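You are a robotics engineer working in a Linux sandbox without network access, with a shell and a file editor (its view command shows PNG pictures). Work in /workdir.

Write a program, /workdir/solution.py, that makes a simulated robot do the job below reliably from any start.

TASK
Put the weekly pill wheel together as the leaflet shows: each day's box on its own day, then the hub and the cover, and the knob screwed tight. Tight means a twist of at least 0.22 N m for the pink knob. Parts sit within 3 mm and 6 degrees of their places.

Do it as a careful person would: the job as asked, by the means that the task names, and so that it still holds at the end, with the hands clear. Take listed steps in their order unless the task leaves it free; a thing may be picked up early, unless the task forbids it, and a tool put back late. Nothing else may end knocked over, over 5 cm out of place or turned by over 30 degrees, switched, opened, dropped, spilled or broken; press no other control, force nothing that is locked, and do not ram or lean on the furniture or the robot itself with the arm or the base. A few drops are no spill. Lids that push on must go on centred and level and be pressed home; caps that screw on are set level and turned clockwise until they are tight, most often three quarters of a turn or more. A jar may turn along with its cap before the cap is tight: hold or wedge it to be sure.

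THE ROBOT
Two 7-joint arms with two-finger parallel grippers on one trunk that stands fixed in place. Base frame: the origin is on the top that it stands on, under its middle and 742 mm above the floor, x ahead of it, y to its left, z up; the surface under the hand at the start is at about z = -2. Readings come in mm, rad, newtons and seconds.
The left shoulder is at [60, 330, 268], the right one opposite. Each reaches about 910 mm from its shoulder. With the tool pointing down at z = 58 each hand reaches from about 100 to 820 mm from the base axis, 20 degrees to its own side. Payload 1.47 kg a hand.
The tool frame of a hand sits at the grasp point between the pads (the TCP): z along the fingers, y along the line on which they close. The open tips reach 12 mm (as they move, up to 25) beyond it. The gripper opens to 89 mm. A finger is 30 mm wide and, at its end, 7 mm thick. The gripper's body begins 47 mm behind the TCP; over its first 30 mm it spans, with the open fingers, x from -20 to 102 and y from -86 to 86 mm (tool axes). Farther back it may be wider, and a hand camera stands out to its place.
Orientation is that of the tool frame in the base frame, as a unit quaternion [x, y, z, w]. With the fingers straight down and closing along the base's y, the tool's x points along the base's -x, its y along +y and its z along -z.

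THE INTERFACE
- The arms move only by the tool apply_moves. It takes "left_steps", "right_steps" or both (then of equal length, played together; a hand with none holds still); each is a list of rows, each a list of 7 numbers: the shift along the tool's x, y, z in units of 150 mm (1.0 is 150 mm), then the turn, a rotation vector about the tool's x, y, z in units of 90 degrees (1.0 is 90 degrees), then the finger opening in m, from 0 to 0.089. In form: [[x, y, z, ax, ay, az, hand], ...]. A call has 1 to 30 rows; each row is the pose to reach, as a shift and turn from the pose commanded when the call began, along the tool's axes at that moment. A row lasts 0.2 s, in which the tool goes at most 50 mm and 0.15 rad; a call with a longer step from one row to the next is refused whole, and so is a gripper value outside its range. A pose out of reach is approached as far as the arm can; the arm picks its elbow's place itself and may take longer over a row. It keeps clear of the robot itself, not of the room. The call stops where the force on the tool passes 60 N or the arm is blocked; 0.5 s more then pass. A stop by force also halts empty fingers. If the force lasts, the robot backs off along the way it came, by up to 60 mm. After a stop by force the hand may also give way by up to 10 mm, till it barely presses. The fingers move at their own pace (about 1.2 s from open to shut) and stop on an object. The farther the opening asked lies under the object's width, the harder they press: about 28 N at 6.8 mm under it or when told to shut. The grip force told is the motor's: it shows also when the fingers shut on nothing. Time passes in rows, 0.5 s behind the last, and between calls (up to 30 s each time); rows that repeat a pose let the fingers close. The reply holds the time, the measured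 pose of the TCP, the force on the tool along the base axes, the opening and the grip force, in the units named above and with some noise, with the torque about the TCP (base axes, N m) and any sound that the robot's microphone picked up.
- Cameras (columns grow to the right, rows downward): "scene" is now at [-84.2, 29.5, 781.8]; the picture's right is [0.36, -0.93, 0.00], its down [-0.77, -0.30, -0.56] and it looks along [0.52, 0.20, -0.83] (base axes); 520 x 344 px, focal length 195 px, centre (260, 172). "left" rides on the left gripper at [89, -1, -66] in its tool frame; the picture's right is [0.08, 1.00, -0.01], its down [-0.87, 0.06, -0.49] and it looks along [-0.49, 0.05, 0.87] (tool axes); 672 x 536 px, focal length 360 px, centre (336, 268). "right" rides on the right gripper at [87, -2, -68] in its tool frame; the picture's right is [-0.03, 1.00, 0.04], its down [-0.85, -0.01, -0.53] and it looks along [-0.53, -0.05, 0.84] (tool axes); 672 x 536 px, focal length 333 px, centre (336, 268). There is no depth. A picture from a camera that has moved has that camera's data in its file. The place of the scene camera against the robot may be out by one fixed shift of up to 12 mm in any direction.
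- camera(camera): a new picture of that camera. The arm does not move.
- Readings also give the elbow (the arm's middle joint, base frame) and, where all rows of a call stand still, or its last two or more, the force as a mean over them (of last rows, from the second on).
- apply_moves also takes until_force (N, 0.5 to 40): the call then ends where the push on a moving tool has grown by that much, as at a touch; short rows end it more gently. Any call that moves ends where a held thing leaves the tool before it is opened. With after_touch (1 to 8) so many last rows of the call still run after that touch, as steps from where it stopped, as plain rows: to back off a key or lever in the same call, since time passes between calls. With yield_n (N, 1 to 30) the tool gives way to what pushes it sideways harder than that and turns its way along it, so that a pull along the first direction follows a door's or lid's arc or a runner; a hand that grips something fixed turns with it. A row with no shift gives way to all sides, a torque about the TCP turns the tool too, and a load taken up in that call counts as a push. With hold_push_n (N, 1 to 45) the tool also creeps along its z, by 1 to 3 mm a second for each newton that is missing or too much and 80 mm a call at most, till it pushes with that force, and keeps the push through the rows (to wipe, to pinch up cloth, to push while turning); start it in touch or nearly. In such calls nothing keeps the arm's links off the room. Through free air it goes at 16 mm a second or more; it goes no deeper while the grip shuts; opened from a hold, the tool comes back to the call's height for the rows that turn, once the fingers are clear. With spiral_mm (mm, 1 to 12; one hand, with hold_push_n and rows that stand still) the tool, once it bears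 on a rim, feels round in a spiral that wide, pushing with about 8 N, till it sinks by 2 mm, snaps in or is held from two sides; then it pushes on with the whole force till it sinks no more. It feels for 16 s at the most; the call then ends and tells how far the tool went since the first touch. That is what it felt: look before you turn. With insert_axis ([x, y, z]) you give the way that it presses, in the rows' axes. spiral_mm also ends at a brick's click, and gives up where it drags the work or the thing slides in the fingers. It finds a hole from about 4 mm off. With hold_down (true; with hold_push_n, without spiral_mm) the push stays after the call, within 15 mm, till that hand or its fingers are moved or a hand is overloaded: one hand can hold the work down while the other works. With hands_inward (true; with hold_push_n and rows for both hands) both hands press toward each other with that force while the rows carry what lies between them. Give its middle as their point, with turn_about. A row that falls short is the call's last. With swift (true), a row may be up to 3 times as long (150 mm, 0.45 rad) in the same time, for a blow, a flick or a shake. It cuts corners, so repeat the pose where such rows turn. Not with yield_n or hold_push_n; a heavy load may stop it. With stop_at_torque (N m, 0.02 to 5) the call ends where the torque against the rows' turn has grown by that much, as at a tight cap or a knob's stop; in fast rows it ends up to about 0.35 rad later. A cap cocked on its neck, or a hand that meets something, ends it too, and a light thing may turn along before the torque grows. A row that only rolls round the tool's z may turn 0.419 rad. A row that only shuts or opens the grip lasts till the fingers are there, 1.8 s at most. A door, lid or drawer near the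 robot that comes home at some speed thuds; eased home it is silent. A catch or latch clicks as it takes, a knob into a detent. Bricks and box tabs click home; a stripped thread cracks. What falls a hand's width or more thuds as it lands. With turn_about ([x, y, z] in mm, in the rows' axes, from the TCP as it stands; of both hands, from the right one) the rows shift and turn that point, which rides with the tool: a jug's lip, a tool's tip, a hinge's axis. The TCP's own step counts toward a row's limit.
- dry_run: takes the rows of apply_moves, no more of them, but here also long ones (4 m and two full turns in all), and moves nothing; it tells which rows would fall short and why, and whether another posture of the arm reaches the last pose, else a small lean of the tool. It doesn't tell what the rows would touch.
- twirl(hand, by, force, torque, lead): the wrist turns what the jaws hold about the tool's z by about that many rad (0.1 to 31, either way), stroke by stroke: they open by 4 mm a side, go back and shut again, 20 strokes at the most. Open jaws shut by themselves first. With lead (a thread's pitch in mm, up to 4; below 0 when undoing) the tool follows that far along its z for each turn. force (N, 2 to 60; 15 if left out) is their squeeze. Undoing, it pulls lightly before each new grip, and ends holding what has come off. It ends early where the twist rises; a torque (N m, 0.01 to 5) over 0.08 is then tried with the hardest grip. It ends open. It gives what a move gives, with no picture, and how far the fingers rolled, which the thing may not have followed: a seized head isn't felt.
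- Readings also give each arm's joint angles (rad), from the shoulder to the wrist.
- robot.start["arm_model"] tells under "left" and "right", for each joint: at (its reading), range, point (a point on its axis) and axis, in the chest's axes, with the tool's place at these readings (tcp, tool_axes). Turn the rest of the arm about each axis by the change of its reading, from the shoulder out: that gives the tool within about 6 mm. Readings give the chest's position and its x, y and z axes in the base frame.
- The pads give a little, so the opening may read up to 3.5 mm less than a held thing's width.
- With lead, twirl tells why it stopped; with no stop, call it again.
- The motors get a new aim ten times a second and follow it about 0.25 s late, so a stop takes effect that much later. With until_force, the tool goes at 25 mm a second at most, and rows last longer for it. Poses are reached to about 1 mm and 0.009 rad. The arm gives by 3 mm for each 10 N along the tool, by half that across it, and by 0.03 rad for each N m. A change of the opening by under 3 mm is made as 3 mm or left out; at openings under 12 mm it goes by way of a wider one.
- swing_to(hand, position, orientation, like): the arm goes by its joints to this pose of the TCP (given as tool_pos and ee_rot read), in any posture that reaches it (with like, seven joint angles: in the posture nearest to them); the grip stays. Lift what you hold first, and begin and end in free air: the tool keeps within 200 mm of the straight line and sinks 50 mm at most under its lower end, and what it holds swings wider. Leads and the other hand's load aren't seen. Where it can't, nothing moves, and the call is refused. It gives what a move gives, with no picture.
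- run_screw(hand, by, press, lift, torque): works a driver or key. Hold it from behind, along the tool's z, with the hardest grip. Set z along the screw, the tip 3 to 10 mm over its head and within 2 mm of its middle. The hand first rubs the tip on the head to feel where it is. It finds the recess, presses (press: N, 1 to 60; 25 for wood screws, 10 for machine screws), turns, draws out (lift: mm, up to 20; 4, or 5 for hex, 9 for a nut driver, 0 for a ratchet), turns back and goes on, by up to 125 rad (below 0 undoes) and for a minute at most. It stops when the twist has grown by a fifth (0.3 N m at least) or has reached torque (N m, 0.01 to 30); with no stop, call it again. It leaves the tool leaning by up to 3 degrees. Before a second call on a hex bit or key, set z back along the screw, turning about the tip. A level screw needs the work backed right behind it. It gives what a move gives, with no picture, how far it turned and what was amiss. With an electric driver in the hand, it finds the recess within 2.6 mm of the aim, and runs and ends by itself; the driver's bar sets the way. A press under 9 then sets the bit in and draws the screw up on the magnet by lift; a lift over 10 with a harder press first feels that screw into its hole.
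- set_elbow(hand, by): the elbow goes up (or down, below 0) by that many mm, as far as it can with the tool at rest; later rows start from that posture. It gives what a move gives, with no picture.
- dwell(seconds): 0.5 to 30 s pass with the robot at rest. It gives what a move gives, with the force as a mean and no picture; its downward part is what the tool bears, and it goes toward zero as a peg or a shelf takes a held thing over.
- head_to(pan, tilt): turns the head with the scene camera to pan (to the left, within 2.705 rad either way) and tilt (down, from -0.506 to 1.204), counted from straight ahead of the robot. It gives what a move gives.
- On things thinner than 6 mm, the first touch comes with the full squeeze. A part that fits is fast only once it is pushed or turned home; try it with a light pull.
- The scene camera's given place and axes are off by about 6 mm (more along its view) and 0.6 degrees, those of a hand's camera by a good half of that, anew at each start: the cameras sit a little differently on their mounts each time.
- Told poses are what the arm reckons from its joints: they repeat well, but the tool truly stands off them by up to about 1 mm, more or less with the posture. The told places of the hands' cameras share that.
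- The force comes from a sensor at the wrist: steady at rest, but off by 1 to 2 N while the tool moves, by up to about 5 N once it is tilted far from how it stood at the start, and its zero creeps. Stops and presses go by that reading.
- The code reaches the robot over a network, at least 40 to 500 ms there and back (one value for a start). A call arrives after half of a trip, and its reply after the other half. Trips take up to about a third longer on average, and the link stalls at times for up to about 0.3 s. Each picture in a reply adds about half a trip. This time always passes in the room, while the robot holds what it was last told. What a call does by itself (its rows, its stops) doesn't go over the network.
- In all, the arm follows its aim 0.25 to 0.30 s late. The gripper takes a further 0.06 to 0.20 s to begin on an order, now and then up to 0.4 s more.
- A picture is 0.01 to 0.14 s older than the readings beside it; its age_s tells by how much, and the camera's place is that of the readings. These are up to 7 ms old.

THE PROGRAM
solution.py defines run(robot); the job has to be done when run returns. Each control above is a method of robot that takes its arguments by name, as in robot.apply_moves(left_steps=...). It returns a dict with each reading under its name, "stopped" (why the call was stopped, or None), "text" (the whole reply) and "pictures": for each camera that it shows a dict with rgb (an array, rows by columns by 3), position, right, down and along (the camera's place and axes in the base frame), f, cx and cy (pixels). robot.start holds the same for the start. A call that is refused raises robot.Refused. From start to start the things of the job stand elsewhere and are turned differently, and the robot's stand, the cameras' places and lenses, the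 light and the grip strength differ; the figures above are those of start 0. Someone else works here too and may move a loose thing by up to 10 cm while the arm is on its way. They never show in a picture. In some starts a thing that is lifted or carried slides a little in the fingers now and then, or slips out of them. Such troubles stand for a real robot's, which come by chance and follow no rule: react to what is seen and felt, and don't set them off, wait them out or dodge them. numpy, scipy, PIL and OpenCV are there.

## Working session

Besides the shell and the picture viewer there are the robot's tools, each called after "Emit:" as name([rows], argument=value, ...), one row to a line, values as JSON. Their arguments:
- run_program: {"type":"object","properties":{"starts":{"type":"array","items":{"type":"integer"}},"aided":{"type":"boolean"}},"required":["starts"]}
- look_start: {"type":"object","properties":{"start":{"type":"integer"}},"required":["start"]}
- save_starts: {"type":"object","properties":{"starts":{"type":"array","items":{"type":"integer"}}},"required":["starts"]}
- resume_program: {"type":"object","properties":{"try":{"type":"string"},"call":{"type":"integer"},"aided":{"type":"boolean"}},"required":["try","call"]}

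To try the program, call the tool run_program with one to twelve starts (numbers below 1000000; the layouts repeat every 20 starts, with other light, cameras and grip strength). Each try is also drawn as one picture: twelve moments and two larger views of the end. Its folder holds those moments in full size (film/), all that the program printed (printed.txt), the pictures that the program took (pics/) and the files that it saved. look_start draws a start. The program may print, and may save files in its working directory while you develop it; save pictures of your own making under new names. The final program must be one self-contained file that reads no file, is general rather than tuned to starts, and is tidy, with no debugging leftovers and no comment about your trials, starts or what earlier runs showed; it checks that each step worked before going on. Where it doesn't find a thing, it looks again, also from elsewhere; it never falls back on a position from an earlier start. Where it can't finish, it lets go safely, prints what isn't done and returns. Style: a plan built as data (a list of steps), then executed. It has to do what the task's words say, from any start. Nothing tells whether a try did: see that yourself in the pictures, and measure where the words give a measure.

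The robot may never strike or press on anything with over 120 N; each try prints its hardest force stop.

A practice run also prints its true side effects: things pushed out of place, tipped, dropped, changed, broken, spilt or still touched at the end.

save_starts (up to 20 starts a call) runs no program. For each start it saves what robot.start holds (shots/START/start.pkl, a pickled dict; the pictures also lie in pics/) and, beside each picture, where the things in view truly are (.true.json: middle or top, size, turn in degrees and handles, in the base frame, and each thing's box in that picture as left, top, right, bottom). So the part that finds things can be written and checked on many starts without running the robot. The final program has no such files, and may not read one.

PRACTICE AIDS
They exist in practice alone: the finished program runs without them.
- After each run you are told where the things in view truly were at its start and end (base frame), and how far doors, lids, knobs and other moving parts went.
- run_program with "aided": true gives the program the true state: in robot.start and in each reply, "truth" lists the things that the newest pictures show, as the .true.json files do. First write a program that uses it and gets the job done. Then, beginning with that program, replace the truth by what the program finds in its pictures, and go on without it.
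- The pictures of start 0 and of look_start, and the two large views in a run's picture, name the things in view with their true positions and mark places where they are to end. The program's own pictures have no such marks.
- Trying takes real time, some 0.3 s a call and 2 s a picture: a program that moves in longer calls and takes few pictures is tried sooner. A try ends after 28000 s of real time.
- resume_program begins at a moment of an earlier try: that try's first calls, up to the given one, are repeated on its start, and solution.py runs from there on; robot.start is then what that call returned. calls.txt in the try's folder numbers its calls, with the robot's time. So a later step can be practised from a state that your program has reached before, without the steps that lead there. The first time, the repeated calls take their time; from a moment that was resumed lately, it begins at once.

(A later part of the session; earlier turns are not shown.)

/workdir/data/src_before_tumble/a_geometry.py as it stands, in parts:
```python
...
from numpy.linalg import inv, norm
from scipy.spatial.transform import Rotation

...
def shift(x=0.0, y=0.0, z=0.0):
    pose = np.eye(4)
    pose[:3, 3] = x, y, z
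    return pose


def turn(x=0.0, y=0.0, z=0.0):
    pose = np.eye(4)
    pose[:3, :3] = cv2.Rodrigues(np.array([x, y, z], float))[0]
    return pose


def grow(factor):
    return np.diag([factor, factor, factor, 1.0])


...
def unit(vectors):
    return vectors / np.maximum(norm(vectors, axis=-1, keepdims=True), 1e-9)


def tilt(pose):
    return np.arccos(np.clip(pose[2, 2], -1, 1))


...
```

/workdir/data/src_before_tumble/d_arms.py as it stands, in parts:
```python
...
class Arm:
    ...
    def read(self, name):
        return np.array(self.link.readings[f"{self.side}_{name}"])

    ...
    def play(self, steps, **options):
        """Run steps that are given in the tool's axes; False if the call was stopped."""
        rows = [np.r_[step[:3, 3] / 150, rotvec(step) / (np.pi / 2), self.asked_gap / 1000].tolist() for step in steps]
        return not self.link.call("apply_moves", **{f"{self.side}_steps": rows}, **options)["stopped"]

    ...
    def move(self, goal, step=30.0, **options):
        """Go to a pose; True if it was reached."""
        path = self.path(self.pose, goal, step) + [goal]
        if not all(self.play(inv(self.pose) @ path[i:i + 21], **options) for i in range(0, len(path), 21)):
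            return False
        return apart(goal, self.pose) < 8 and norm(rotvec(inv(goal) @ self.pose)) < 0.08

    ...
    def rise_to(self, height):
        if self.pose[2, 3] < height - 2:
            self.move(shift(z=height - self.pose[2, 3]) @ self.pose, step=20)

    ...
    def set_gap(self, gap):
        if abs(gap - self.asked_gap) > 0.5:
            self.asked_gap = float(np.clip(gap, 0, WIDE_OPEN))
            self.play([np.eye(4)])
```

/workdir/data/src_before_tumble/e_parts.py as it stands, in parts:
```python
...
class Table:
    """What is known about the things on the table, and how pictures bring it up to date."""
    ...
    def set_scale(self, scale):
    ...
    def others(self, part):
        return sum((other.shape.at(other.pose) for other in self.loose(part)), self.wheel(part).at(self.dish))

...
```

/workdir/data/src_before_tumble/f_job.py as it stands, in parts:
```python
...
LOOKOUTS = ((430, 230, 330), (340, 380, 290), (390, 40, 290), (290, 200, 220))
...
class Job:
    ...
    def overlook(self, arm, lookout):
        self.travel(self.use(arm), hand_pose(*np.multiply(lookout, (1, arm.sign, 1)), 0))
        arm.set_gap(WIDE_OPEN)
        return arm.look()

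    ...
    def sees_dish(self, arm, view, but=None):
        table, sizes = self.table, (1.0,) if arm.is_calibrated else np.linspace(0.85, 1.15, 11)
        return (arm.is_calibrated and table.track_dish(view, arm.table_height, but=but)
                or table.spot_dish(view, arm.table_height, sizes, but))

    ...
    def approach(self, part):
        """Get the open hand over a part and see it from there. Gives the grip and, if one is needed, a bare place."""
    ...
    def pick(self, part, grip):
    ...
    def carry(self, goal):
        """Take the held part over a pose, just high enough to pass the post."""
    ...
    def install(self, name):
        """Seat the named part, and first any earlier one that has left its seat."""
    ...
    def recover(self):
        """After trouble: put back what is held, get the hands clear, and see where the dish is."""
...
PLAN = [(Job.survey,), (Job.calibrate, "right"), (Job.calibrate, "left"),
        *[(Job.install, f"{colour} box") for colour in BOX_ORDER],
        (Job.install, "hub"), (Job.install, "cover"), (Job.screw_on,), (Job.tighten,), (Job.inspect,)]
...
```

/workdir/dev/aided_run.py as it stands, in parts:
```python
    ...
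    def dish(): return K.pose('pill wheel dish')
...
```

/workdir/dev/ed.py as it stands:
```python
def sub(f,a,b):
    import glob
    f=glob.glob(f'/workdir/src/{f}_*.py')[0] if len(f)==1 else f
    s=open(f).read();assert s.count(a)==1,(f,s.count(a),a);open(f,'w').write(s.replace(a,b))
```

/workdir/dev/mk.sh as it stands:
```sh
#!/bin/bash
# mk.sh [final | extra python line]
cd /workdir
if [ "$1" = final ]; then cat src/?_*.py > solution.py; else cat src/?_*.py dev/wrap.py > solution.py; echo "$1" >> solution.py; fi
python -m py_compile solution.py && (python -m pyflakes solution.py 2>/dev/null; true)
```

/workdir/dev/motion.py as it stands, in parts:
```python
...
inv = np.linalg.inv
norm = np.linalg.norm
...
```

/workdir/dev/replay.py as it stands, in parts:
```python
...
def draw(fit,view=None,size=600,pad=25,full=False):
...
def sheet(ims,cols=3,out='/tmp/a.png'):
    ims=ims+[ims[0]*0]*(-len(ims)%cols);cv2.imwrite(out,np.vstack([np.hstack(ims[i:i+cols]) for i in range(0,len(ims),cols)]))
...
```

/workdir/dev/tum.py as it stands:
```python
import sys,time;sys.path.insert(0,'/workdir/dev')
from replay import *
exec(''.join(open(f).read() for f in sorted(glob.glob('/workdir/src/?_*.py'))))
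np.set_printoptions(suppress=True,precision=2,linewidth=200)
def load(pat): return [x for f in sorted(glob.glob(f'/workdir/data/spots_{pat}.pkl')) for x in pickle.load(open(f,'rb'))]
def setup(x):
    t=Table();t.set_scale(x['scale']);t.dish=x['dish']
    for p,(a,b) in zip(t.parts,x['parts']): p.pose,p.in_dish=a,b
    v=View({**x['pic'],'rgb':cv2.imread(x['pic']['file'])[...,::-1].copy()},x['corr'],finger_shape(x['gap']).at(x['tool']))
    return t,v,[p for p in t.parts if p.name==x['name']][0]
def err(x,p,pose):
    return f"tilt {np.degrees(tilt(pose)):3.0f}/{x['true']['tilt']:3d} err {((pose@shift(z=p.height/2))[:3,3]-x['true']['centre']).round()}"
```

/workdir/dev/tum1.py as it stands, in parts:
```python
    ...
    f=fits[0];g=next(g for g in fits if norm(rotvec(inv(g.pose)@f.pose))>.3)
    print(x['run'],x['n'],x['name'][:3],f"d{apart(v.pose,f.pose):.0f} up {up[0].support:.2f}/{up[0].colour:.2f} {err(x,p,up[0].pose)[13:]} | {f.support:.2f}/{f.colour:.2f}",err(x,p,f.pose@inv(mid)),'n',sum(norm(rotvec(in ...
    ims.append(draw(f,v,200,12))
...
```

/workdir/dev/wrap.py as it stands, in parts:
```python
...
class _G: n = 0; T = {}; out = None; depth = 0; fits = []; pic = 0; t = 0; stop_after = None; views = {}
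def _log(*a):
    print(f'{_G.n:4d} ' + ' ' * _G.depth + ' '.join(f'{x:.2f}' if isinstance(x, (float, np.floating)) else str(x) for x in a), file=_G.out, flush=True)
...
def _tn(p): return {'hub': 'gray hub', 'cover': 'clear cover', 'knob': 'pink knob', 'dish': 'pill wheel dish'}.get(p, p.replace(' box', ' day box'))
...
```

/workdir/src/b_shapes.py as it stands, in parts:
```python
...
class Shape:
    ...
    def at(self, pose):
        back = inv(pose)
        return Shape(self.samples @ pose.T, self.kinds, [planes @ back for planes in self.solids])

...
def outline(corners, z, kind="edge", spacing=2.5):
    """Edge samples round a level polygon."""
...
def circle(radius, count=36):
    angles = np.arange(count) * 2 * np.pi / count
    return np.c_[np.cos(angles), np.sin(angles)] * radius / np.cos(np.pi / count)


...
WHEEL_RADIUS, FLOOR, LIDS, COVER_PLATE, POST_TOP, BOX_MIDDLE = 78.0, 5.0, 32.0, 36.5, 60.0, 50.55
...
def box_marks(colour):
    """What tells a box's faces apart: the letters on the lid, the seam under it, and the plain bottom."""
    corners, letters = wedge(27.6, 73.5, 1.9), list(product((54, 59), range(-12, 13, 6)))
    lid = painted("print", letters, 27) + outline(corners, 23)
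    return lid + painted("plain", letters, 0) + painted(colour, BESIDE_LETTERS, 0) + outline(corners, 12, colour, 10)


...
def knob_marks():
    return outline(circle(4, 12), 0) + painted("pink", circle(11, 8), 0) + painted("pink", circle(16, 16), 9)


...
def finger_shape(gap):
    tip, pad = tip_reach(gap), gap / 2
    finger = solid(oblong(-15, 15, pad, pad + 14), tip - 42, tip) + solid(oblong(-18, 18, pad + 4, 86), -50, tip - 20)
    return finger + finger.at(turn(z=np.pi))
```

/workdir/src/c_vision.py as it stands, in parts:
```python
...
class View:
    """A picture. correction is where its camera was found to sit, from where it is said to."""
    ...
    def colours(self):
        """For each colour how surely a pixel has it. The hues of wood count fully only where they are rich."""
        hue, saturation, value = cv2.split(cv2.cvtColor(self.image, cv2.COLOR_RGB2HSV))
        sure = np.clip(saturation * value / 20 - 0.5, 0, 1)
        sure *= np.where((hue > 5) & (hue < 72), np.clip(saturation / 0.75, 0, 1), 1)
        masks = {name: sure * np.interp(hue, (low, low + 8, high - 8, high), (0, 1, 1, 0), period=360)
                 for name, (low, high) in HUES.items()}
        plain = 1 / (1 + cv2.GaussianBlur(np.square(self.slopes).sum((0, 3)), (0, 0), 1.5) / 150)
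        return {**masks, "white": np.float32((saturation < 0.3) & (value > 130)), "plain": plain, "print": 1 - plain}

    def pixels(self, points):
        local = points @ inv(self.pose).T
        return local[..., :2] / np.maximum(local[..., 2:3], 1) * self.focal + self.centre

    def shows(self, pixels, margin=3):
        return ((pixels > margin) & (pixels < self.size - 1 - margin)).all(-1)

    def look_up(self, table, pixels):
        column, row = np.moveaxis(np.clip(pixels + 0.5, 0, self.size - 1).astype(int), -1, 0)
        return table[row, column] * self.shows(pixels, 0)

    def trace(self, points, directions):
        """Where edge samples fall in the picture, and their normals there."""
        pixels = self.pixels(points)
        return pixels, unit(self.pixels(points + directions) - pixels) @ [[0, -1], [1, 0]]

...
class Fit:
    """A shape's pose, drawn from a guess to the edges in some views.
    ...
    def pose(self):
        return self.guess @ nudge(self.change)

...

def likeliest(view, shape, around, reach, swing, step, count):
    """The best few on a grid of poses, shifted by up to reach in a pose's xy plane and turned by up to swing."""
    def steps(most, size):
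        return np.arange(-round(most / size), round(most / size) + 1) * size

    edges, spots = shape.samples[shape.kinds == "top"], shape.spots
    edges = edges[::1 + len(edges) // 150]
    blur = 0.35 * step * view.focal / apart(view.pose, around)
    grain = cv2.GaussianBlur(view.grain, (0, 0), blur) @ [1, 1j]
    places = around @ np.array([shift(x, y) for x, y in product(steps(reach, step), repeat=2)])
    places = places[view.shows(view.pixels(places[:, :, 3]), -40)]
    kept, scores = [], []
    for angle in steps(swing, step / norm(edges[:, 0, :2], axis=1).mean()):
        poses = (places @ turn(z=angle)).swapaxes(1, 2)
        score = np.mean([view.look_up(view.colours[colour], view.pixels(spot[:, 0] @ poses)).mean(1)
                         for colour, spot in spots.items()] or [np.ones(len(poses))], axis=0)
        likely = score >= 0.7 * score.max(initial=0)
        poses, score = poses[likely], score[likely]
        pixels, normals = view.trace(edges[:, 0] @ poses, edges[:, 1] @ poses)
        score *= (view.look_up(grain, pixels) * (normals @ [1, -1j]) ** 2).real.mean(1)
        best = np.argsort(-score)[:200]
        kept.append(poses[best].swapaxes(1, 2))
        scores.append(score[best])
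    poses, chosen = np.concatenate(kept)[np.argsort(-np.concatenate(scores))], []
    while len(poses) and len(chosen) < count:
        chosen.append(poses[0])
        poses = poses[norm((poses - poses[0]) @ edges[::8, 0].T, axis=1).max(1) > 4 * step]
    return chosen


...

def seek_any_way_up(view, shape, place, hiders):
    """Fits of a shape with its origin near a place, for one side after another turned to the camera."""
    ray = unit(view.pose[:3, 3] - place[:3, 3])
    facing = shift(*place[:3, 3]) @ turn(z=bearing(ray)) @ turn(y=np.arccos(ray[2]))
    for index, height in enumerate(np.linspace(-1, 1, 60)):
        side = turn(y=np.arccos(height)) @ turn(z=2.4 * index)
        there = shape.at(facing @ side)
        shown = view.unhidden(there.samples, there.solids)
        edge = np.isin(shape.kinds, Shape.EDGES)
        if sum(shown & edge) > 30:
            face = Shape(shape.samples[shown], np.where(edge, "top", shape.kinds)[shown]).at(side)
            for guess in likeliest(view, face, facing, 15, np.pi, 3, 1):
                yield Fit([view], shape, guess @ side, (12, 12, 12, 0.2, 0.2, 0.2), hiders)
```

```bash
cd /workdir && cat > dev/scatter.py <<'E'
def _state(job):
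    t = job.table
    return dict(scale=t.scale, dish=t.dish, first=t.first_dish, leaflet=t.leaflet_pose, lsolids=t.leaflet.solids, parts=[(p.pose, p.in_dish, p.arm and p.arm.side) for p in t.parts],
                arms=[(a.camera_correction, a.table_height) for a in (job.left, job.right)], n=_G.n)
def scatter(job):
    t = job.table; rng = np.random.default_rng(int(t.scale * 1e6)); k = int(rng.integers(0, 4))
    if k: job.install(t.boxes[k - 1].name)
    for p in t.boxes[k:] + [t.hub, t.knob]:
        try:
            g, _ = job.approach(p); job.pick(p, g)
            share = rng.uniform(0.0, 0.9) if p in t.boxes else rng.uniform(0, 0.7)
            job.carry(shift(*share * (t.dish - p.pose)[:2, 3], 15) @ p.pose)
            a = p.arm; a.move(shift(z=15) @ a.pose @ turn(rng.uniform(-.5, .5), rng.uniform(0.4, 0.9)))
            a.set_gap(89); job.held = None; a.play([np.eye(4)] * 3); a.rise_to(150)
            x = _G.T[_tn(p.name)]; _log('# DROPPED', p.name, x['centre'], x['tilt'])
        except Trouble: job.recover()
        p.pose = None
    views = []
    for a in (job.right, job.left):
        for l in LOOKOUTS:
            job.sees_dish(a, job.overlook(a, l)); views.append(dict(side=a.side, pic=job.link.readings['pictures'][a.side], corr=a.camera_correction, gap=a.gap, tool=a.pose))
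    _pk.dump(dict(**_state(job), views=views, truth=_G.T), open('scene.pkl', 'wb'))
    print(_G.n, [(p.name[:3], _G.T[_tn(p.name)]['tilt']) for p in t.parts])
PLAN[3:] = [(scatter,)]
E
dev/mk.sh "$(cat dev/scatter.py)"
```

```text
(no output)
```

Emit:
run_program(starts=[202,203,205,208,209,210], aided=true)

```text
start 202: the program ran to its end; ended at 332 s after 199 calls; force stops 0; side effects: none; picture: runs/050_start202/film.png
truly, at the start (base frame, mm): pill wheel dish middle [384.0, 11.0, 26.0], turned -85.0 degrees; red day box middle [259.0, 174.0, 12.0], turned 139.0 degrees; orange day box middle [322.0, 362.0, 12.0], turned -56.0 degrees; yellow day box middle [412.0, 213.0, 12.0], turned 153.0 degrees; green day box middle [340.0, 283.0, 12.0], turned 167.0 degrees; teal day box middle [255.0, 270.0, 12.0], turned 112.0 degrees; blue day box middle [401.0, 334.0, 12.0], turned -24.0 degrees; purple day box middle [341.0, 200.0, 12.0], turned -88.0 degrees; gray hub middle [258.0, -317.0, 13.0], turned -44.0 degrees; clear cover middle [360.0, -199.0, 10.0], turned 40.0 degrees; pink knob middle [387.0, -317.0, 10.0], turned -57.0 degrees; day box tray middle [337.0, 277.0, 0.0], turned -86.0 degrees; pill wheel leaflet middle [599.0, 53.0, 127.0], turned -91.0 degrees; cover tray middle [343.0, -240.0, 0.0], turned -98.0 degrees; blue pajama top middle [326.0, 550.0, 24.0], its own corners (two of the hem, then the upper outer ends) [[350.0, 560.0, 6.0], [327.0, 568.0, -4.0], [261.0, 635.0, -5.0], [358.0, 451.0, 10.0]], the middle of its top edge [275.0, 529.0, -4.0], 22% lying open
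truly, at the end (base frame, mm): pill wheel dish middle [384.0, 10.0, 26.0], turned -86.0 degrees; red day box middle [198.0, 89.0, 9.0], turned -62.0 degrees; orange day box middle [241.0, 15.0, 9.0], turned 148.0 degrees; yellow day box middle [392.0, 62.0, 14.0], turned 172.0 degrees; green day box middle [429.0, 37.0, 14.0], turned 120.0 degrees; teal day box middle [306.0, 111.0, 15.0], turned 131.0 degrees; blue day box middle [419.0, 177.0, 19.0], turned 110.0 degrees; purple day box middle [341.0, 45.0, 26.0], turned -23.0 degrees; gray hub middle [377.0, -86.0, 9.0], turned -47.0 degrees; clear cover middle [360.0, -199.0, 10.0], turned 40.0 degrees; pink knob middle [423.0, -311.0, 15.0], turned 100.0 degrees; day box tray middle [336.0, 277.0, 0.0], turned -86.0 degrees; cover tray middle [343.0, -240.0, 0.0], turned -98.0 degrees; pill wheel leaflet middle [599.0, 53.0, 127.0], turned -91.0 degrees; blue pajama top middle [326.0, 550.0, 24.0], its own corners (two of the hem, then the upper outer ends) [[350.0, 560.0, 6.0], [327.0, 568.0, -4.0], [261.0, 635.0, -5.0], [358.0, 451.0, 10.0]], the middle of its top edge [275.0, 529.0, -4.0], 22% lying open
199 [('gre', 0), ('yel', 0), ('ora', 180), ('red', 0), ('pur', 90), ('blu', 90), ('tea', 18), ('hub', 0), ('cov', 0), ('kno', 90)]
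the pill wheel is put together

start 203: the program ran to its end; ended at 430 s after 200 calls; force stops 0; side effects: none; picture: runs/050_start203/film.png
truly, at the start (base frame, mm): pill wheel dish middle [266.0, 89.0, 19.0], turned -103.0 degrees; red day box middle [324.0, 251.0, 7.0], turned 94.0 degrees; orange day box middle [420.0, 356.0, 7.0], turned 101.0 degrees; yellow day box middle [346.0, 439.0, 7.0], turned 81.0 degrees; green day box middle [258.0, 277.0, 7.0], turned -30.0 degrees; teal day box middle [423.0, 271.0, 7.0], turned 88.0 degrees; blue day box middle [344.0, 353.0, 7.0], turned -85.0 degrees; purple day box middle [254.0, 362.0, 7.0], turned -41.0 degrees; gray hub middle [246.0, -317.0, 8.0], turned 62.0 degrees; clear cover middle [274.0, -174.0, 5.0], turned -31.0 degrees; pink knob middle [314.0, -300.0, 5.0], turned -167.0 degrees; pill wheel leaflet middle [570.0, 79.0, 124.0], turned -95.0 degrees; cover tray middle [282.0, -209.0, -3.0], turned -85.0 degrees; day box tray middle [342.0, 341.0, -4.0], turned -94.0 degrees; blue pajama top middle [332.0, 632.0, 21.0], its own corners (two of the hem, then the upper outer ends) [[357.0, 640.0, 3.0], [335.0, 650.0, -8.0], [276.0, 723.0, -8.0], [354.0, 531.0, 7.0]], the middle of its top edge [280.0, 616.0, -8.0], 22% lying open
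truly, at the end (base frame, mm): pill wheel dish middle [266.0, 88.0, 19.0], turned -104.0 degrees; red day box middle [218.0, 122.0, 17.0], turned 94.0 degrees; orange day box middle [337.0, 179.0, 3.0], turned -33.0 degrees; yellow day box middle [286.0, 129.0, 8.0], turned 154.0 degrees; green day box middle [311.0, 98.0, 8.0], turned 101.0 degrees; teal day box middle [414.0, 140.0, 12.0], turned 108.0 degrees; blue day box middle [351.0, 223.0, 16.0], turned -173.0 degrees; purple day box middle [290.0, 314.0, 7.0], turned 2.0 degrees; gray hub middle [300.0, -92.0, 11.0], turned 135.0 degrees; clear cover middle [274.0, -174.0, 5.0], turned -30.0 degrees; pink knob middle [332.0, -174.0, 13.0], turned 151.0 degrees; day box tray middle [341.0, 341.0, -4.0], turned -94.0 degrees; pill wheel leaflet middle [570.0, 79.0, 124.0], turned -95.0 degrees; cover tray middle [282.0, -209.0, -3.0], turned -85.0 degrees
200 [('gre', 0), ('yel', 0), ('ora', 180), ('red', 178), ('pur', 0), ('blu', 90), ('tea', 90), ('hub', 22), ('cov', 0), ('kno', 0)]
the pill wheel is put together

start 205: the program ran to its end; ended at 341 s after 175 calls; force stops 0; side effects: none; picture: runs/050_start205/film.png
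truly, at the start (base frame, mm): pill wheel dish middle [312.0, 27.0, 27.0], turned -111.0 degrees; red day box middle [341.0, 293.0, 15.0], turned 171.0 degrees; orange day box middle [247.0, 309.0, 15.0], turned -88.0 degrees; yellow day box middle [343.0, 203.0, 15.0], turned 174.0 degrees; green day box middle [268.0, 212.0, 15.0], turned 116.0 degrees; teal day box middle [403.0, 188.0, 15.0], turned 120.0 degrees; blue day box middle [429.0, 287.0, 15.0], turned -15.0 degrees; purple day box middle [330.0, 395.0, 15.0], turned 180.0 degrees; gray hub middle [339.0, -352.0, 15.0], turned 117.0 degrees; clear cover middle [384.0, -259.0, 12.0], turned 89.0 degrees; pink knob middle [452.0, -356.0, 11.0], turned 179.0 degrees; cover tray middle [388.0, -275.0, 2.0], turned -88.0 degrees; day box tray middle [339.0, 295.0, 3.0], turned -89.0 degrees; pill wheel leaflet middle [612.0, 110.0, 130.0], turned -81.0 degrees
truly, at the end (base frame, mm): pill wheel dish middle [312.0, 25.0, 27.0], turned -111.0 degrees; red day box middle [378.0, 280.0, 24.0], turned -100.0 degrees; orange day box middle [359.0, 120.0, 15.0], turned -127.0 degrees; yellow day box middle [278.0, 222.0, 24.0], turned -73.0 degrees; green day box middle [286.0, 71.0, 22.0], turned -148.0 degrees; teal day box middle [411.0, 58.0, 11.0], turned -99.0 degrees; blue day box middle [348.0, 75.0, 27.0], turned -7.0 degrees; purple day box middle [277.0, 473.0, 17.0], turned -150.0 degrees; gray hub middle [342.0, -215.0, 24.0], turned 129.0 degrees; clear cover middle [384.0, -259.0, 12.0], turned 89.0 degrees; pink knob middle [448.0, -363.0, 11.0], turned -18.0 degrees; day box tray middle [339.0, 295.0, 3.0], turned -89.0 degrees; cover tray middle [388.0, -275.0, 2.0], turned -88.0 degrees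; pill wheel leaflet middle [612.0, 110.0, 130.0], turned -81.0 degrees; blue pajama top middle [274.0, 567.0, 26.0], its own corners (two of the hem, then the upper outer ends) [[297.0, 579.0, 9.0], [274.0, 585.0, -2.0], [202.0, 645.0, -2.0], [315.0, 483.0, 12.0]], the middle of its top edge [226.0, 541.0, -1.0], 21% lying open
175 [('gre', 13), ('yel', 90), ('ora', 14), ('red', 90), ('pur', 90), ('blu', 32), ('tea', 180), ('hub', 0), ('cov', 0), ('kno', 180)]
the pill wheel is put together

start 208: the program ran to its end; ended at 376 s after 195 calls; force stops 0; side effects: none; picture: runs/050_start208/film.png
truly, at the start (base frame, mm): pill wheel dish middle [307.0, 131.0, 19.0], turned 82.0 degrees; red day box middle [440.0, 312.0, 7.0], turned 101.0 degrees; orange day box middle [271.0, 385.0, 7.0], turned 79.0 degrees; yellow day box middle [349.0, 299.0, 7.0], turned 94.0 degrees; green day box middle [443.0, 387.0, 7.0], turned -104.0 degrees; teal day box middle [360.0, 447.0, 7.0], turned 121.0 degrees; blue day box middle [351.0, 391.0, 7.0], turned -40.0 degrees; purple day box middle [285.0, 270.0, 7.0], turned -105.0 degrees; gray hub middle [330.0, -240.0, 8.0], turned 69.0 degrees; clear cover middle [396.0, -97.0, 5.0], turned 89.0 degrees; pink knob middle [436.0, -246.0, 5.0], turned 143.0 degrees; pill wheel leaflet middle [616.0, 120.0, 123.0], turned -84.0 degrees; day box tray middle [352.0, 379.0, -4.0], turned -84.0 degrees; cover tray middle [384.0, -145.0, -4.0], turned -91.0 degrees; blue pajama top middle [291.0, 659.0, 20.0], its own corners (two of the hem, then the upper outer ends) [[315.0, 671.0, 2.0], [292.0, 678.0, -8.0], [223.0, 741.0, -9.0], [328.0, 563.0, 6.0]], the middle of its top edge [242.0, 636.0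, -8.0], 22% lying open
truly, at the end (base frame, mm): pill wheel dish middle [307.0, 130.0, 19.0], turned 83.0 degrees; red day box middle [348.0, 155.0, 15.0], turned 111.0 degrees; orange day box middle [294.0, 249.0, 10.0], turned 71.0 degrees; yellow day box middle [290.0, 84.0, 8.0], turned -20.0 degrees; green day box middle [261.0, 115.0, 8.0], turned -72.0 degrees; teal day box middle [332.0, 301.0, 14.0], turned 131.0 degrees; blue day box middle [395.0, 247.0, 13.0], turned 132.0 degrees; purple day box middle [276.0, 290.0, 7.0], turned -93.0 degrees; gray hub middle [365.0, -122.0, 16.0], turned 32.0 degrees; clear cover middle [396.0, -97.0, 5.0], turned 89.0 degrees; pink knob middle [478.0, -181.0, 9.0], turned -67.0 degrees; day box tray middle [352.0, 379.0, -4.0], turned -84.0 degrees; pill wheel leaflet middle [616.0, 120.0, 123.0], turned -84.0 degrees; cover tray middle [384.0, -145.0, -4.0], turned -91.0 degrees
195 [('gre', 0), ('yel', 0), ('ora', 11), ('red', 14), ('pur', 0), ('blu', 10), ('tea', 90), ('hub', 90), ('cov', 0), ('kno', 154)]
the pill wheel is put together

start 209: the program ran to its end; ended at 331 s after 169 calls; force stops 0; side effects: none; picture: runs/050_start209/film.png
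truly, at the start (base frame, mm): pill wheel dish middle [382.0, 19.0, 25.0], turned 95.0 degrees; red day box middle [331.0, 352.0, 13.0], turned 139.0 degrees; orange day box middle [397.0, 213.0, 13.0], turned 67.0 degrees; yellow day box middle [401.0, 276.0, 13.0], turned 117.0 degrees; green day box middle [337.0, 275.0, 13.0], turned -175.0 degrees; teal day box middle [259.0, 214.0, 13.0], turned -176.0 degrees; blue day box middle [239.0, 303.0, 13.0], turned -86.0 degrees; purple day box middle [331.0, 204.0, 13.0], turned -109.0 degrees; gray hub middle [367.0, -333.0, 13.0], turned 40.0 degrees; clear cover middle [385.0, -205.0, 10.0], turned -54.0 degrees; pink knob middle [432.0, -313.0, 10.0], turned -100.0 degrees; cover tray middle [386.0, -227.0, 1.0], turned -84.0 degrees; pill wheel leaflet middle [586.0, 139.0, 128.0], turned -88.0 degrees; day box tray middle [328.0, 291.0, 1.0], turned -88.0 degrees
truly, at the end (base frame, mm): pill wheel dish middle [382.0, 19.0, 25.0], turned 95.0 degrees; red day box middle [349.0, 297.0, 19.0], turned -26.0 degrees; orange day box middle [376.0, 221.0, 13.0], turned -61.0 degrees; yellow day box middle [470.0, 268.0, 15.0], turned 29.0 degrees; green day box middle [276.0, 46.0, 14.0], turned 0.0 degrees; teal day box middle [259.0, 214.0, 13.0], turned -176.0 degrees; blue day box middle [281.0, 264.0, 19.0], turned 21.0 degrees; purple day box middle [325.0, 213.0, 13.0], turned -119.0 degrees; gray hub middle [438.0, -122.0, 12.0], turned -175.0 degrees; clear cover middle [385.0, -205.0, 10.0], turned -54.0 degrees; pink knob middle [405.0, -112.0, 15.0], turned -154.0 degrees; day box tray middle [328.0, 291.0, 1.0], turned -88.0 degrees; pill wheel leaflet middle [586.0, 139.0, 128.0], turned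 -88.0 degrees; cover tray middle [386.0, -227.0, 1.0], turned -84.0 degrees; blue pajama top middle [276.0, 570.0, 25.0], its own corners (two of the hem, then the upper outer ends) [[300.0, 581.0, 7.0], [277.0, 588.0, -4.0], [209.0, 652.0, -4.0], [312.0, 473.0, 11.0]], the middle of its top edge [227.0, 547.0, -4.0], 22% lying open
169 [('gre', 18), ('yel', 159), ('ora', 0), ('red', 90), ('pur', 0), ('blu', 90), ('tea', 0), ('hub', 90), ('cov', 0), ('kno', 90)]
the pill wheel is put together

start 210: the program ran to its end; ended at 345 s after 183 calls; force stops 0; side effects: none; picture: runs/050_start210/film.png
truly, at the start (base frame, mm): pill wheel dish middle [268.0, 52.0, 28.0], turned 27.0 degrees; red day box middle [290.0, 244.0, 15.0], turned -69.0 degrees; orange day box middle [374.0, 230.0, 15.0], turned 62.0 degrees; yellow day box middle [287.0, 336.0, 15.0], turned -71.0 degrees; green day box middle [358.0, 330.0, 15.0], turned -76.0 degrees; teal day box middle [300.0, 409.0, 15.0], turned 171.0 degrees; blue day box middle [218.0, 331.0, 15.0], turned -34.0 degrees; purple day box middle [218.0, 226.0, 15.0], turned 36.0 degrees; gray hub middle [301.0, -291.0, 16.0], turned 2.0 degrees; clear cover middle [344.0, -165.0, 13.0], turned 52.0 degrees; pink knob middle [418.0, -302.0, 12.0], turned -31.0 degrees; pill wheel leaflet middle [567.0, 75.0, 131.0], turned -89.0 degrees; day box tray middle [287.0, 318.0, 3.0], turned -87.0 degrees; cover tray middle [350.0, -205.0, 4.0], turned -82.0 degrees; blue pajama top middle [238.0, 570.0, 28.0], its own corners (two of the hem, then the upper outer ends) [[261.0, 582.0, 10.0], [238.0, 588.0, 0.0], [167.0, 649.0, -1.0], [277.0, 474.0, 14.0]], the middle of its top edge [189.0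, 545.0, 0.0], 22% lying open
truly, at the end (base frame, mm): pill wheel dish middle [268.0, 51.0, 28.0], turned 28.0 degrees; red day box middle [313.0, 75.0, 23.0], turned -65.0 degrees; orange day box middle [370.0, 361.0, 15.0], turned -73.0 degrees; yellow day box middle [349.0, 141.0, 12.0], turned 55.0 degrees; green day box middle [226.0, 80.0, 17.0], turned -127.0 degrees; teal day box middle [294.0, 361.0, 15.0], turned -85.0 degrees; blue day box middle [271.0, 115.0, 24.0], turned 61.0 degrees; purple day box middle [249.0, 219.0, 15.0], turned -13.0 degrees; gray hub middle [390.0, -309.0, 15.0], turned -177.0 degrees; clear cover middle [344.0, -165.0, 13.0], turned 52.0 degrees; pink knob middle [394.0, -178.0, 21.0], turned -40.0 degrees; day box tray middle [287.0, 318.0, 3.0], turned -87.0 degrees; pill wheel leaflet middle [567.0, 75.0, 131.0], turned -89.0 degrees; cover tray middle [350.0, -205.0, 4.0], turned -82.0 degrees; blue pajama top middle [238.0, 570.0, 28.0], its own corners (two of the hem, then the upper outer ends) [[262.0, 582.0, 10.0], [238.0, 588.0, 0.0], [167.0, 649.0, -1.0], [277.0, 474.0, 14.0]], the middle of its top edge [189.0, 545.0, 0.0], 22% lying open
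183 [('gre', 0), ('yel', 0), ('ora', 180), ('red', 167), ('pur', 0), ('blu', 161), ('tea', 180), ('hub', 90), ('cov', 0), ('kno', 0)]
the pill wheel is put together
```

```bash
cd /workdir && cat >> dev/tum.py <<'E'
def scene(d):
    S=pickle.load(open(d+'/scene.pkl','rb'));t=Table();t.set_scale(S['scale']);t.dish=S['dish']
    for p,(a,b,_) in zip(t.parts,S['parts']): p.pose,p.in_dish=a,b
    V={s:[View(x['pic'],x['corr'],finger_shape(x['gap']).at(x['tool'])) for x in S['views'] if x['side']==s] for s in('left','right')}
    tn=lambda p:{'hub':'gray hub','cover':'clear cover','knob':'pink knob'}.get(p,p.replace(' box',' day box'))
    return t,V,{p.name:S['truth'][tn(p.name)] for p in t.parts}
E
cat > dev/tum2.py <<'E'
exec(open('/workdir/dev/tum.py').read())
ims=[]
for d in sorted(glob.glob('runs/050_*')):
    t,V,T=scene(d);o=[]
    for n in('hub','knob'):
        for v in V['right']:
            c=np.r_[T[n]['centre'],1];u=v.pixels(c);s=150/(80*v.focal/(inv(v.pose)@c)[2])
            ims.append(cv2.warpAffine(np.uint8(v.image[...,::-1]).copy(),np.array([[s,0,75-u[0]*s],[0,s,75-u[1]*s]]),(150,150),flags=cv2.INTER_CUBIC))
            if n=='hub' and v.shows(u): o.append(cv2.cvtColor(v.image,cv2.COLOR_RGB2HSV)[int(u[1]),int(u[0]),1:])
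    print(*o)
sheet(ims,8)
E
python dev/tum2.py
```

```text
[  0.03 222.36] [  0.06 180.9 ] [ 0.31 25.04]
[  0.07 141.46] [  0.06 122.61] [  0.09 100.83] [  0.08 193.19]
[  0.05 155.79] [  0.06 147.66] [  0.05 162.57] [  0.03 128.74]
[  0.03 194.17] [  0.04 178.36] [  0.05 164.74] [  0.03 187.53]
[  0.1  204.11] [  0.1  209.86] [  0.07 170.94]
[  0.15 178.63] [  0.15 191.9 ] [  0.15 161.81]
```

View /tmp/a.png

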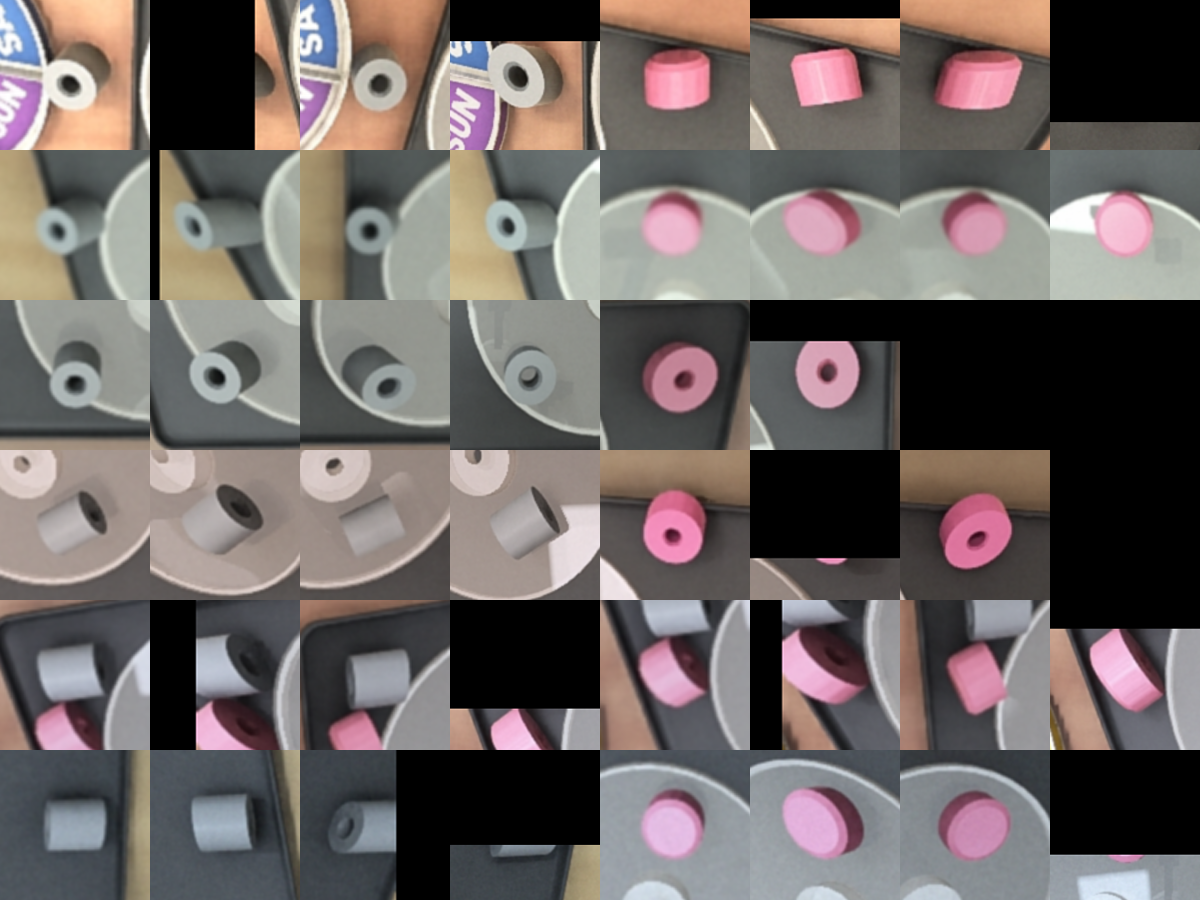

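```bash
cd /workdir && python - <<'E'
exec(open('/workdir/dev/ed.py').read())
s=open('src/c_vision.py').read();s=s[:s.index('def seek_any_way_up')]
s+='''def likeness(view, shape, colour, poses, blur):
    """How well a convex shape round its origin matches a picture's edges and colour, at each of many poses."""
    points, directions, flanks = shape.edges[::4].swapaxes(0, 1)
    eyes, faces = inv(poses) @ view.pose[:, 3], shape.solids[0]
    shown = (eyes @ faces.T > 0) @ (faces @ points.T > -1.2) & (abs(unit(eyes) @ flanks.T) < 0.15)
    pixels, normals = view.trace(points @ poses.swapaxes(1, 2), directions @ poses.swapaxes(1, 2))
    grain, paint = (cv2.GaussianBlur(table, (0, 0), blur) for table in (view.grain, view.colours[colour]))
    edges = (view.look_up(grain @ [1, 1j], pixels) * (normals @ [1, -1j]) ** 2).real
    filled = view.look_up(paint, 0.85 * pixels + 0.15 * pixels.mean(1, keepdims=True))
    return filled.mean(1) * (0.3 + (edges * shown).sum(1) / (shown.sum(1) + 3))


def patches(views, colour, table_height, count):
    """The places over the table at which the views most agree on a small patch of a colour."""
    grid = np.moveaxis(np.mgrid[60:640:4.0, -640:640:4.0, 12:53:8.0, 1:2], 0, -1) + [0, 0, table_height, 0]
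    agreed = np.mean([view.look_up(view.colours[colour] - 0.4, view.pixels(grid)) + 0.4 for view in views], 0) ** 2
    agreed = gaussian_filter(agreed, (2, 2, 0)) - gaussian_filter(agreed, (6, 6, 0))
    peaks = agreed == maximum_filter(agreed, 11)
    return grid[peaks][np.argsort(-agreed[peaks])[:count], :3]


def seek_any_way_up(views, shape, colour, place):
    """Likely poses of a shape near a place: tried at random, then again and again round the best so far."""
    random, poses = np.random.default_rng(0), shift(*place)[None]
    for count, reach, swing in [(6000, 6, 9), *((30, 4 * share, 0.2 * share) for share in (1, 0.8, 0.6, 0.4, 0.25))]:
        poses = np.repeat(poses, count, axis=0)
        poses[:, :3, 3] += random.normal(0, reach, (len(poses), 3))
        poses[:, :3, :3] = poses[:, :3, :3] @ Rotation.from_rotvec(random.normal(0, swing, (len(poses), 3))).as_matrix()
        scores = sum(likeness(view, shape, colour, poses, 1 + reach / 4) for view in views)
        poses = distinct(poses[np.argsort(-scores)], shape.edges[::16, 0], 8, 60)
    return poses[:8]


'''
open('src/c_vision.py','w').write(s)
sub('c','''    poses, chosen = np.concatenate(kept)[np.argsort(-np.concatenate(scores))], []
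    while len(poses) and len(chosen) < count:
        chosen.append(poses[0])
        poses = poses[norm((poses - poses[0]) @ edges[::8, 0].T, axis=1).max(1) > 4 * step]
    return chosen
''','''    return distinct(np.concatenate(kept)[np.argsort(-np.concatenate(scores))], edges[::8, 0], 4 * step, count)
''')
sub('c','''def likeliest(''','''def distinct(poses, points, spacing, count):
    """The first few poses that differ by more than a spacing in where they put some points."""
    chosen = []
    while len(poses) and len(chosen) < count:
        chosen.append(poses[0])
        poses = poses[norm((poses - poses[0]) @ points.T, axis=1).max(1) > spacing]
    return chosen


def likeliest(''')
sub('c','''        return {**masks, "white": np.float32((saturation < 0.3) & (value > 130)), "plain": plain, "print": 1 - plain}''','''        return {**masks, "white": np.float32((saturation < 0.3) & (value > 130)), "plain": plain, "print": 1 - plain,
                "gray": (saturation < 0.3) * np.clip(value / 200, 0, 1)}''')
sub('a','''from scipy.spatial''','''from scipy.ndimage import gaussian_filter, maximum_filter
from scipy.spatial''')
E
cat > dev/tum3.py <<'E'
exec(open('/workdir/dev/tum.py').read())
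ims=[];good=[]
for d in sorted(glob.glob('runs/050_start'+sys.argv[1])):
    t,V,T=scene(d)
    for p in t.parts:
        if p.pose is not None: continue
        t0=time.time();box=p in t.boxes;views=V['left' if box else 'right'];col=p.colour if box else 'gray' if p is t.hub else 'pink'
        mid=shift(z=p.height/2);marks=box_marks(col).at(shift(-BOX_MIDDLE)) if box else knob_marks() if p is t.knob else outline(circle(6,18),0)
        shape=(p.shape+marks.at(grow(p.scale))).at(inv(mid));others=t.others(p);res=[]
        places=patches(views,col,t.dish[2,3],4)
        for i,place in enumerate(places):
            for g in seek_any_way_up(views,shape,col,place):
                f=Fit(views,shape,g,t.LYING,others);fs=[Fit([v],shape,f.pose,(1.5,1.5,1.5,.01,.01,.01),others,reaches=(2.5,1.5)) for v in views]
                sc=[x.score for x in fs if x.support];res.append((sum(sc)/(len(sc)+.3),f.pose@inv(mid),fs,i))
        res.sort(key=lambda r:-r[0]);s,pose,fs,i=res[0];x=dict(true=T[p.name])
        ok=lambda pose: abs(np.degrees(tilt(pose))-x['true']['tilt'])<8 and norm((pose@mid)[:3,3]-x['true']['centre'])<7 or p is t.hub and abs(180-np.degrees(tilt(pose))-x['true']['tilt'])<8 and norm((pose@mid)[:3,3]-x['true']['centre'])<7
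        b=max([r[0] for r in res if ok(r[1])],default=0);w=max([r[0] for r in res if not ok(r[1])],default=0)
        if b>w+.05: good.append(f'{p.name[:3]}{x["true"]["tilt"]}#{i}:{b*100:.0f}/{w*100:.0f}');continue
        print(d[-3:],p.name[:3],f'#{i} {b:.2f}/{w:.2f}',err(x,p,pose),[f'{f.support*100:.0f}/{f.colour*100:.0f}' for f in fs],norm(places-x['true']['centre'],axis=1).round(),f'{time.time()-t0:.0f}s',flush=True)
        ims+=[draw(f,v,150,15) for f,v in zip(fs,views)]
print(*good)
if ims: sheet(ims,8,sys.argv[2])
E
cat > dev/two.sh <<'E'
#!/bin/bash
export OMP_NUM_THREADS=1; cd /workdir; python $1 "$2" /tmp/a.png > /tmp/t1.txt 2>&1 & python $1 "$3" /tmp/b.png > /tmp/t2.txt 2>&1; wait; cat /tmp/t1.txt /tmp/t2.txt | tail -${4:-40}
python -c "
import cv2,numpy as np;a,b=cv2.imread('/tmp/a.png'),cv2.imread('/tmp/b.png')
if a.shape[1]==b.shape[1]: cv2.imwrite('/tmp/a.png',np.vstack([a,b]))"
E
chmod +x dev/two.sh; time dev/two.sh dev/tum3.py '20[235]' '2[01][890]'
```

```text
Traceback (most recent call last):
  File "/workdir/dev/tum3.py", line 10, in <module>
    places=patches(views,col,t.dish[2,3],4)
  File "<string>", line 442, in patches
RuntimeError: sequence argument must have length equal to input rank
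Traceback (most recent call last):
  File "/workdir/dev/tum3.py", line 10, in <module>
    places=patches(views,col,t.dish[2,3],4)
  File "<string>", line 442, in patches
RuntimeError: sequence argument must have length equal to input rank
real	0m1.121s
user	0m1.601s
sys	0m0.382s
```

```bash
cd /workdir && python - <<'E'
exec(open('/workdir/dev/ed.py').read())
sub('c','''    grid = np.moveaxis(np.mgrid[60:640:4.0, -640:640:4.0, 12:53:8.0, 1:2], 0, -1) + [0, 0, table_height, 0]
''','''    x, y, z = np.mgrid[60:640:4.0, -640:640:4.0, 12:53:8.0]
    grid = np.stack([x, y, z + table_height, np.ones(x.shape)], axis=-1)
''')
E
time dev/two.sh dev/tum3.py '20[235]' '2[01][890]'
```

```text
202 red #0 0.37/0.36 tilt   4/  0 err [-3. -3. -1.] ['49/87', '50/87', '43/84', '44/80'] [ 30. 159. 148. 374.] 7s
202 hub #1 0.00/0.40 tilt 137/  0 err [-278. -258.    2.] ['40/100', '38/100', '50/100', '46/100'] [337. 379.  46.  82.] 11s
203 hub #3 0.00/0.31 tilt 124/ 22 err [-206. -270.   -9.] ['27/100', '24/100', '49/100', '35/100'] [108. 149.  74. 338.] 11s
205 gre #1 0.53/0.56 tilt  10/ 13 err [ 77. -42. -33.] ['88/84', '0/0', '69/96', '64/69'] [ 16.  89. 265. 310.] 7s
205 tea #0 0.00/0.63 tilt  27/180 err [-69. -72. -26.] ['65/100', '0/0', '80/100', '0/0'] [ 89.  31. 214. 146.] 6s
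205 hub #0 0.00/0.36 tilt 135/  0 err [-232. -123.   -6.] ['37/100', '37/100', '0/0', '45/100'] [268. 223.  64. 121.] 10s
ora180#0:57/41 pur90#0:58/39 blu90#0:60/43 tea18#0:69/59 kno90#0:79/27 ora180#0:56/26 red178#0:64/43 pur0#0:68/46 blu90#0:62/48 tea90#0:65/59 kno0#0:71/48 yel90#0:58/47 ora14#0:63/43 red90#0:60/44 pur90#2:61/38 blu32#0:66/58 kno180#0:76/69
208 pur #0 0.42/0.41 tilt   3/  0 err [ 0.  1. -1.] ['60/74', '63/85', '48/74', '58/83'] [  9. 118. 361. 418.] 7s
208 hub #3 0.00/0.41 tilt 137/ 90 err [-37. 227.  10.] ['54/100', '0/0', '40/100', '0/0'] [313. 295.  43. 233.] 11s
208 kno #0 0.63/0.63 tilt 159/154 err [-2. -0. -1.] ['73/100', '0/0', '72/100', '0/0'] [  6. 345. 314. 260.] 7s
209 ora #0 0.57/0.54 tilt   1/  0 err [-1. -0. -0.] ['80/71', '70/64', '73/85', '97/86'] [ 17. 232. 256.  83.] 7s
209 red #1 0.47/0.60 tilt  16/ 90 err [  83. -274.  -32.] ['79/92', '0/0', '69/93', '0/0'] [ 29. 281. 208. 402.] 7s
209 pur #1 0.56/0.66 tilt   8/  0 err [  87. -154.  -26.] ['0/0', '0/0', '88/92', '84/85'] [ 12. 172. 241. 317.] 7s
209 blu #1 0.53/0.70 tilt   6/ 90 err [  83. -199.  -35.] ['82/92', '0/0', '92/94', '0/0'] [ 28. 218. 231. 323.] 8s
209 hub #2 0.00/0.27 tilt 112/ 90 err [-105.   49.  -15.] ['38/100', '24/100', '17/100', '36/100'] [333. 340. 117. 358.] 11s
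210 tea #0 0.00/0.40 tilt   1/180 err [ 0. -0.  2.] ['70/60', '74/63', '63/65', '70/62'] [ 39. 338. 531. 261.] 7s
210 hub #3 0.00/0.37 tilt 134/ 90 err [-281.  -28.    2.] ['43/100', '41/100', '37/100', '0/0'] [358. 271. 270. 280.] 10s
ora11#0:59/49 red14#0:57/40 blu10#0:71/64 tea90#0:55/49 gre18#0:50/36 yel159#0:61/34 tea0#0:55/43 kno90#0:44/31 yel0#1:60/37 ora180#0:73/38 red167#0:61/54 pur0#0:59/48 blu161#0:66/38 kno0#1:43/33
real	3m4.563s
user	5m55.704s
sys	0m2.221s
```

```bash
cd /workdir && cat > dev/tum4.py <<'E'
exec(open('/workdir/dev/tum.py').read())
def pat(views,masks,h,s,count=12,pw=2,sz=1):
    x,y,z=np.mgrid[60:640:4.0,-640:640:4.0,4:61:8.0];grid=np.stack([x,y,z+h,np.ones(x.shape)],-1)
    a=np.mean([v.look_up(m-.4,v.pixels(grid))+.4 for v,m in zip(views,masks)],0)**pw
    a=gaussian_filter(a,(s,s,sz))-gaussian_filter(a,(3*s,3*s,sz));p=a==maximum_filter(a,11)
    return grid[p][np.argsort(-a[p])[:count],:3]
out={}
for d in sorted(glob.glob('runs/050_start*')):
    t,V,T=scene(d)
    for p in t.parts:
        if p.pose is not None: continue
        box=p in t.boxes;views=V['left' if box else 'right'];col=p.colour if box else 'gray' if p is t.hub else 'pink'
        var={'s3p4':([v.colours[col] for v in views],p.width/14,4)}
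        if p is t.hub:
            for s in(2,4):
              for pw in (1,3):
                var[f'gp{s}p{pw}']=([(v.colours[col]>0)*cv2.GaussianBlur(norm(v.grain,axis=2),(0,0),s) for v in views],2,pw)
                var[f'iso{s}p{pw}']=([(v.colours[col]>0)*2*(cv2.GaussianBlur(norm(v.grain,axis=2),(0,0),2*s+1)-norm(cv2.GaussianBlur(v.grain,(0,0),2*s+1),axis=2)) for v in views],2,pw)
        for k,(m,s,pw) in var.items():
            e=norm(pat(views,m,t.dish[2,3],s,pw=pw)-T[p.name]['centre'],axis=1);out.setdefault(k+('hub' if p is t.hub else ''),[]).append(f'{e.argmin()}:{e.min():.0f}')
for k,v in out.items(): print(k,*v)
E
python dev/tum4.py
```

```text
s3p4 0:12 0:11 0:10 0:23 0:10 0:3 0:16 0:3 0:12 0:11 0:10 0:3 0:13 0:24 0:17 0:23 0:26 0:5 0:6 0:2 0:19 0:10 0:6 0:10 0:7 0:6 0:8 0:8 0:9 0:7 0:10 0:5 0:12 0:1 0:6 0:15 0:5 0:13 0:3 0:6 2:20
s3p4hub 9:13 7:55 10:56 0:36 0:118 3:130
gp2p1hub 11:14 2:9 2:4 7:21 5:111 5:89
iso2p1hub 0:5 0:6 0:2 0:11 7:10 1:152
gp2p3hub 3:42 3:9 3:10 10:22 6:28 11:102
iso2p3hub 0:13 0:9 0:9 6:11 7:25 4:152
gp4p1hub 9:14 0:6 1:4 7:21 5:111 9:71
iso4p1hub 0:5 0:10 0:2 0:11 1:15 5:13
gp4p3hub 9:13 0:9 3:4 5:21 5:28 5:132
iso4p3hub 0:13 0:19 0:2 2:11 1:15 8:15
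```

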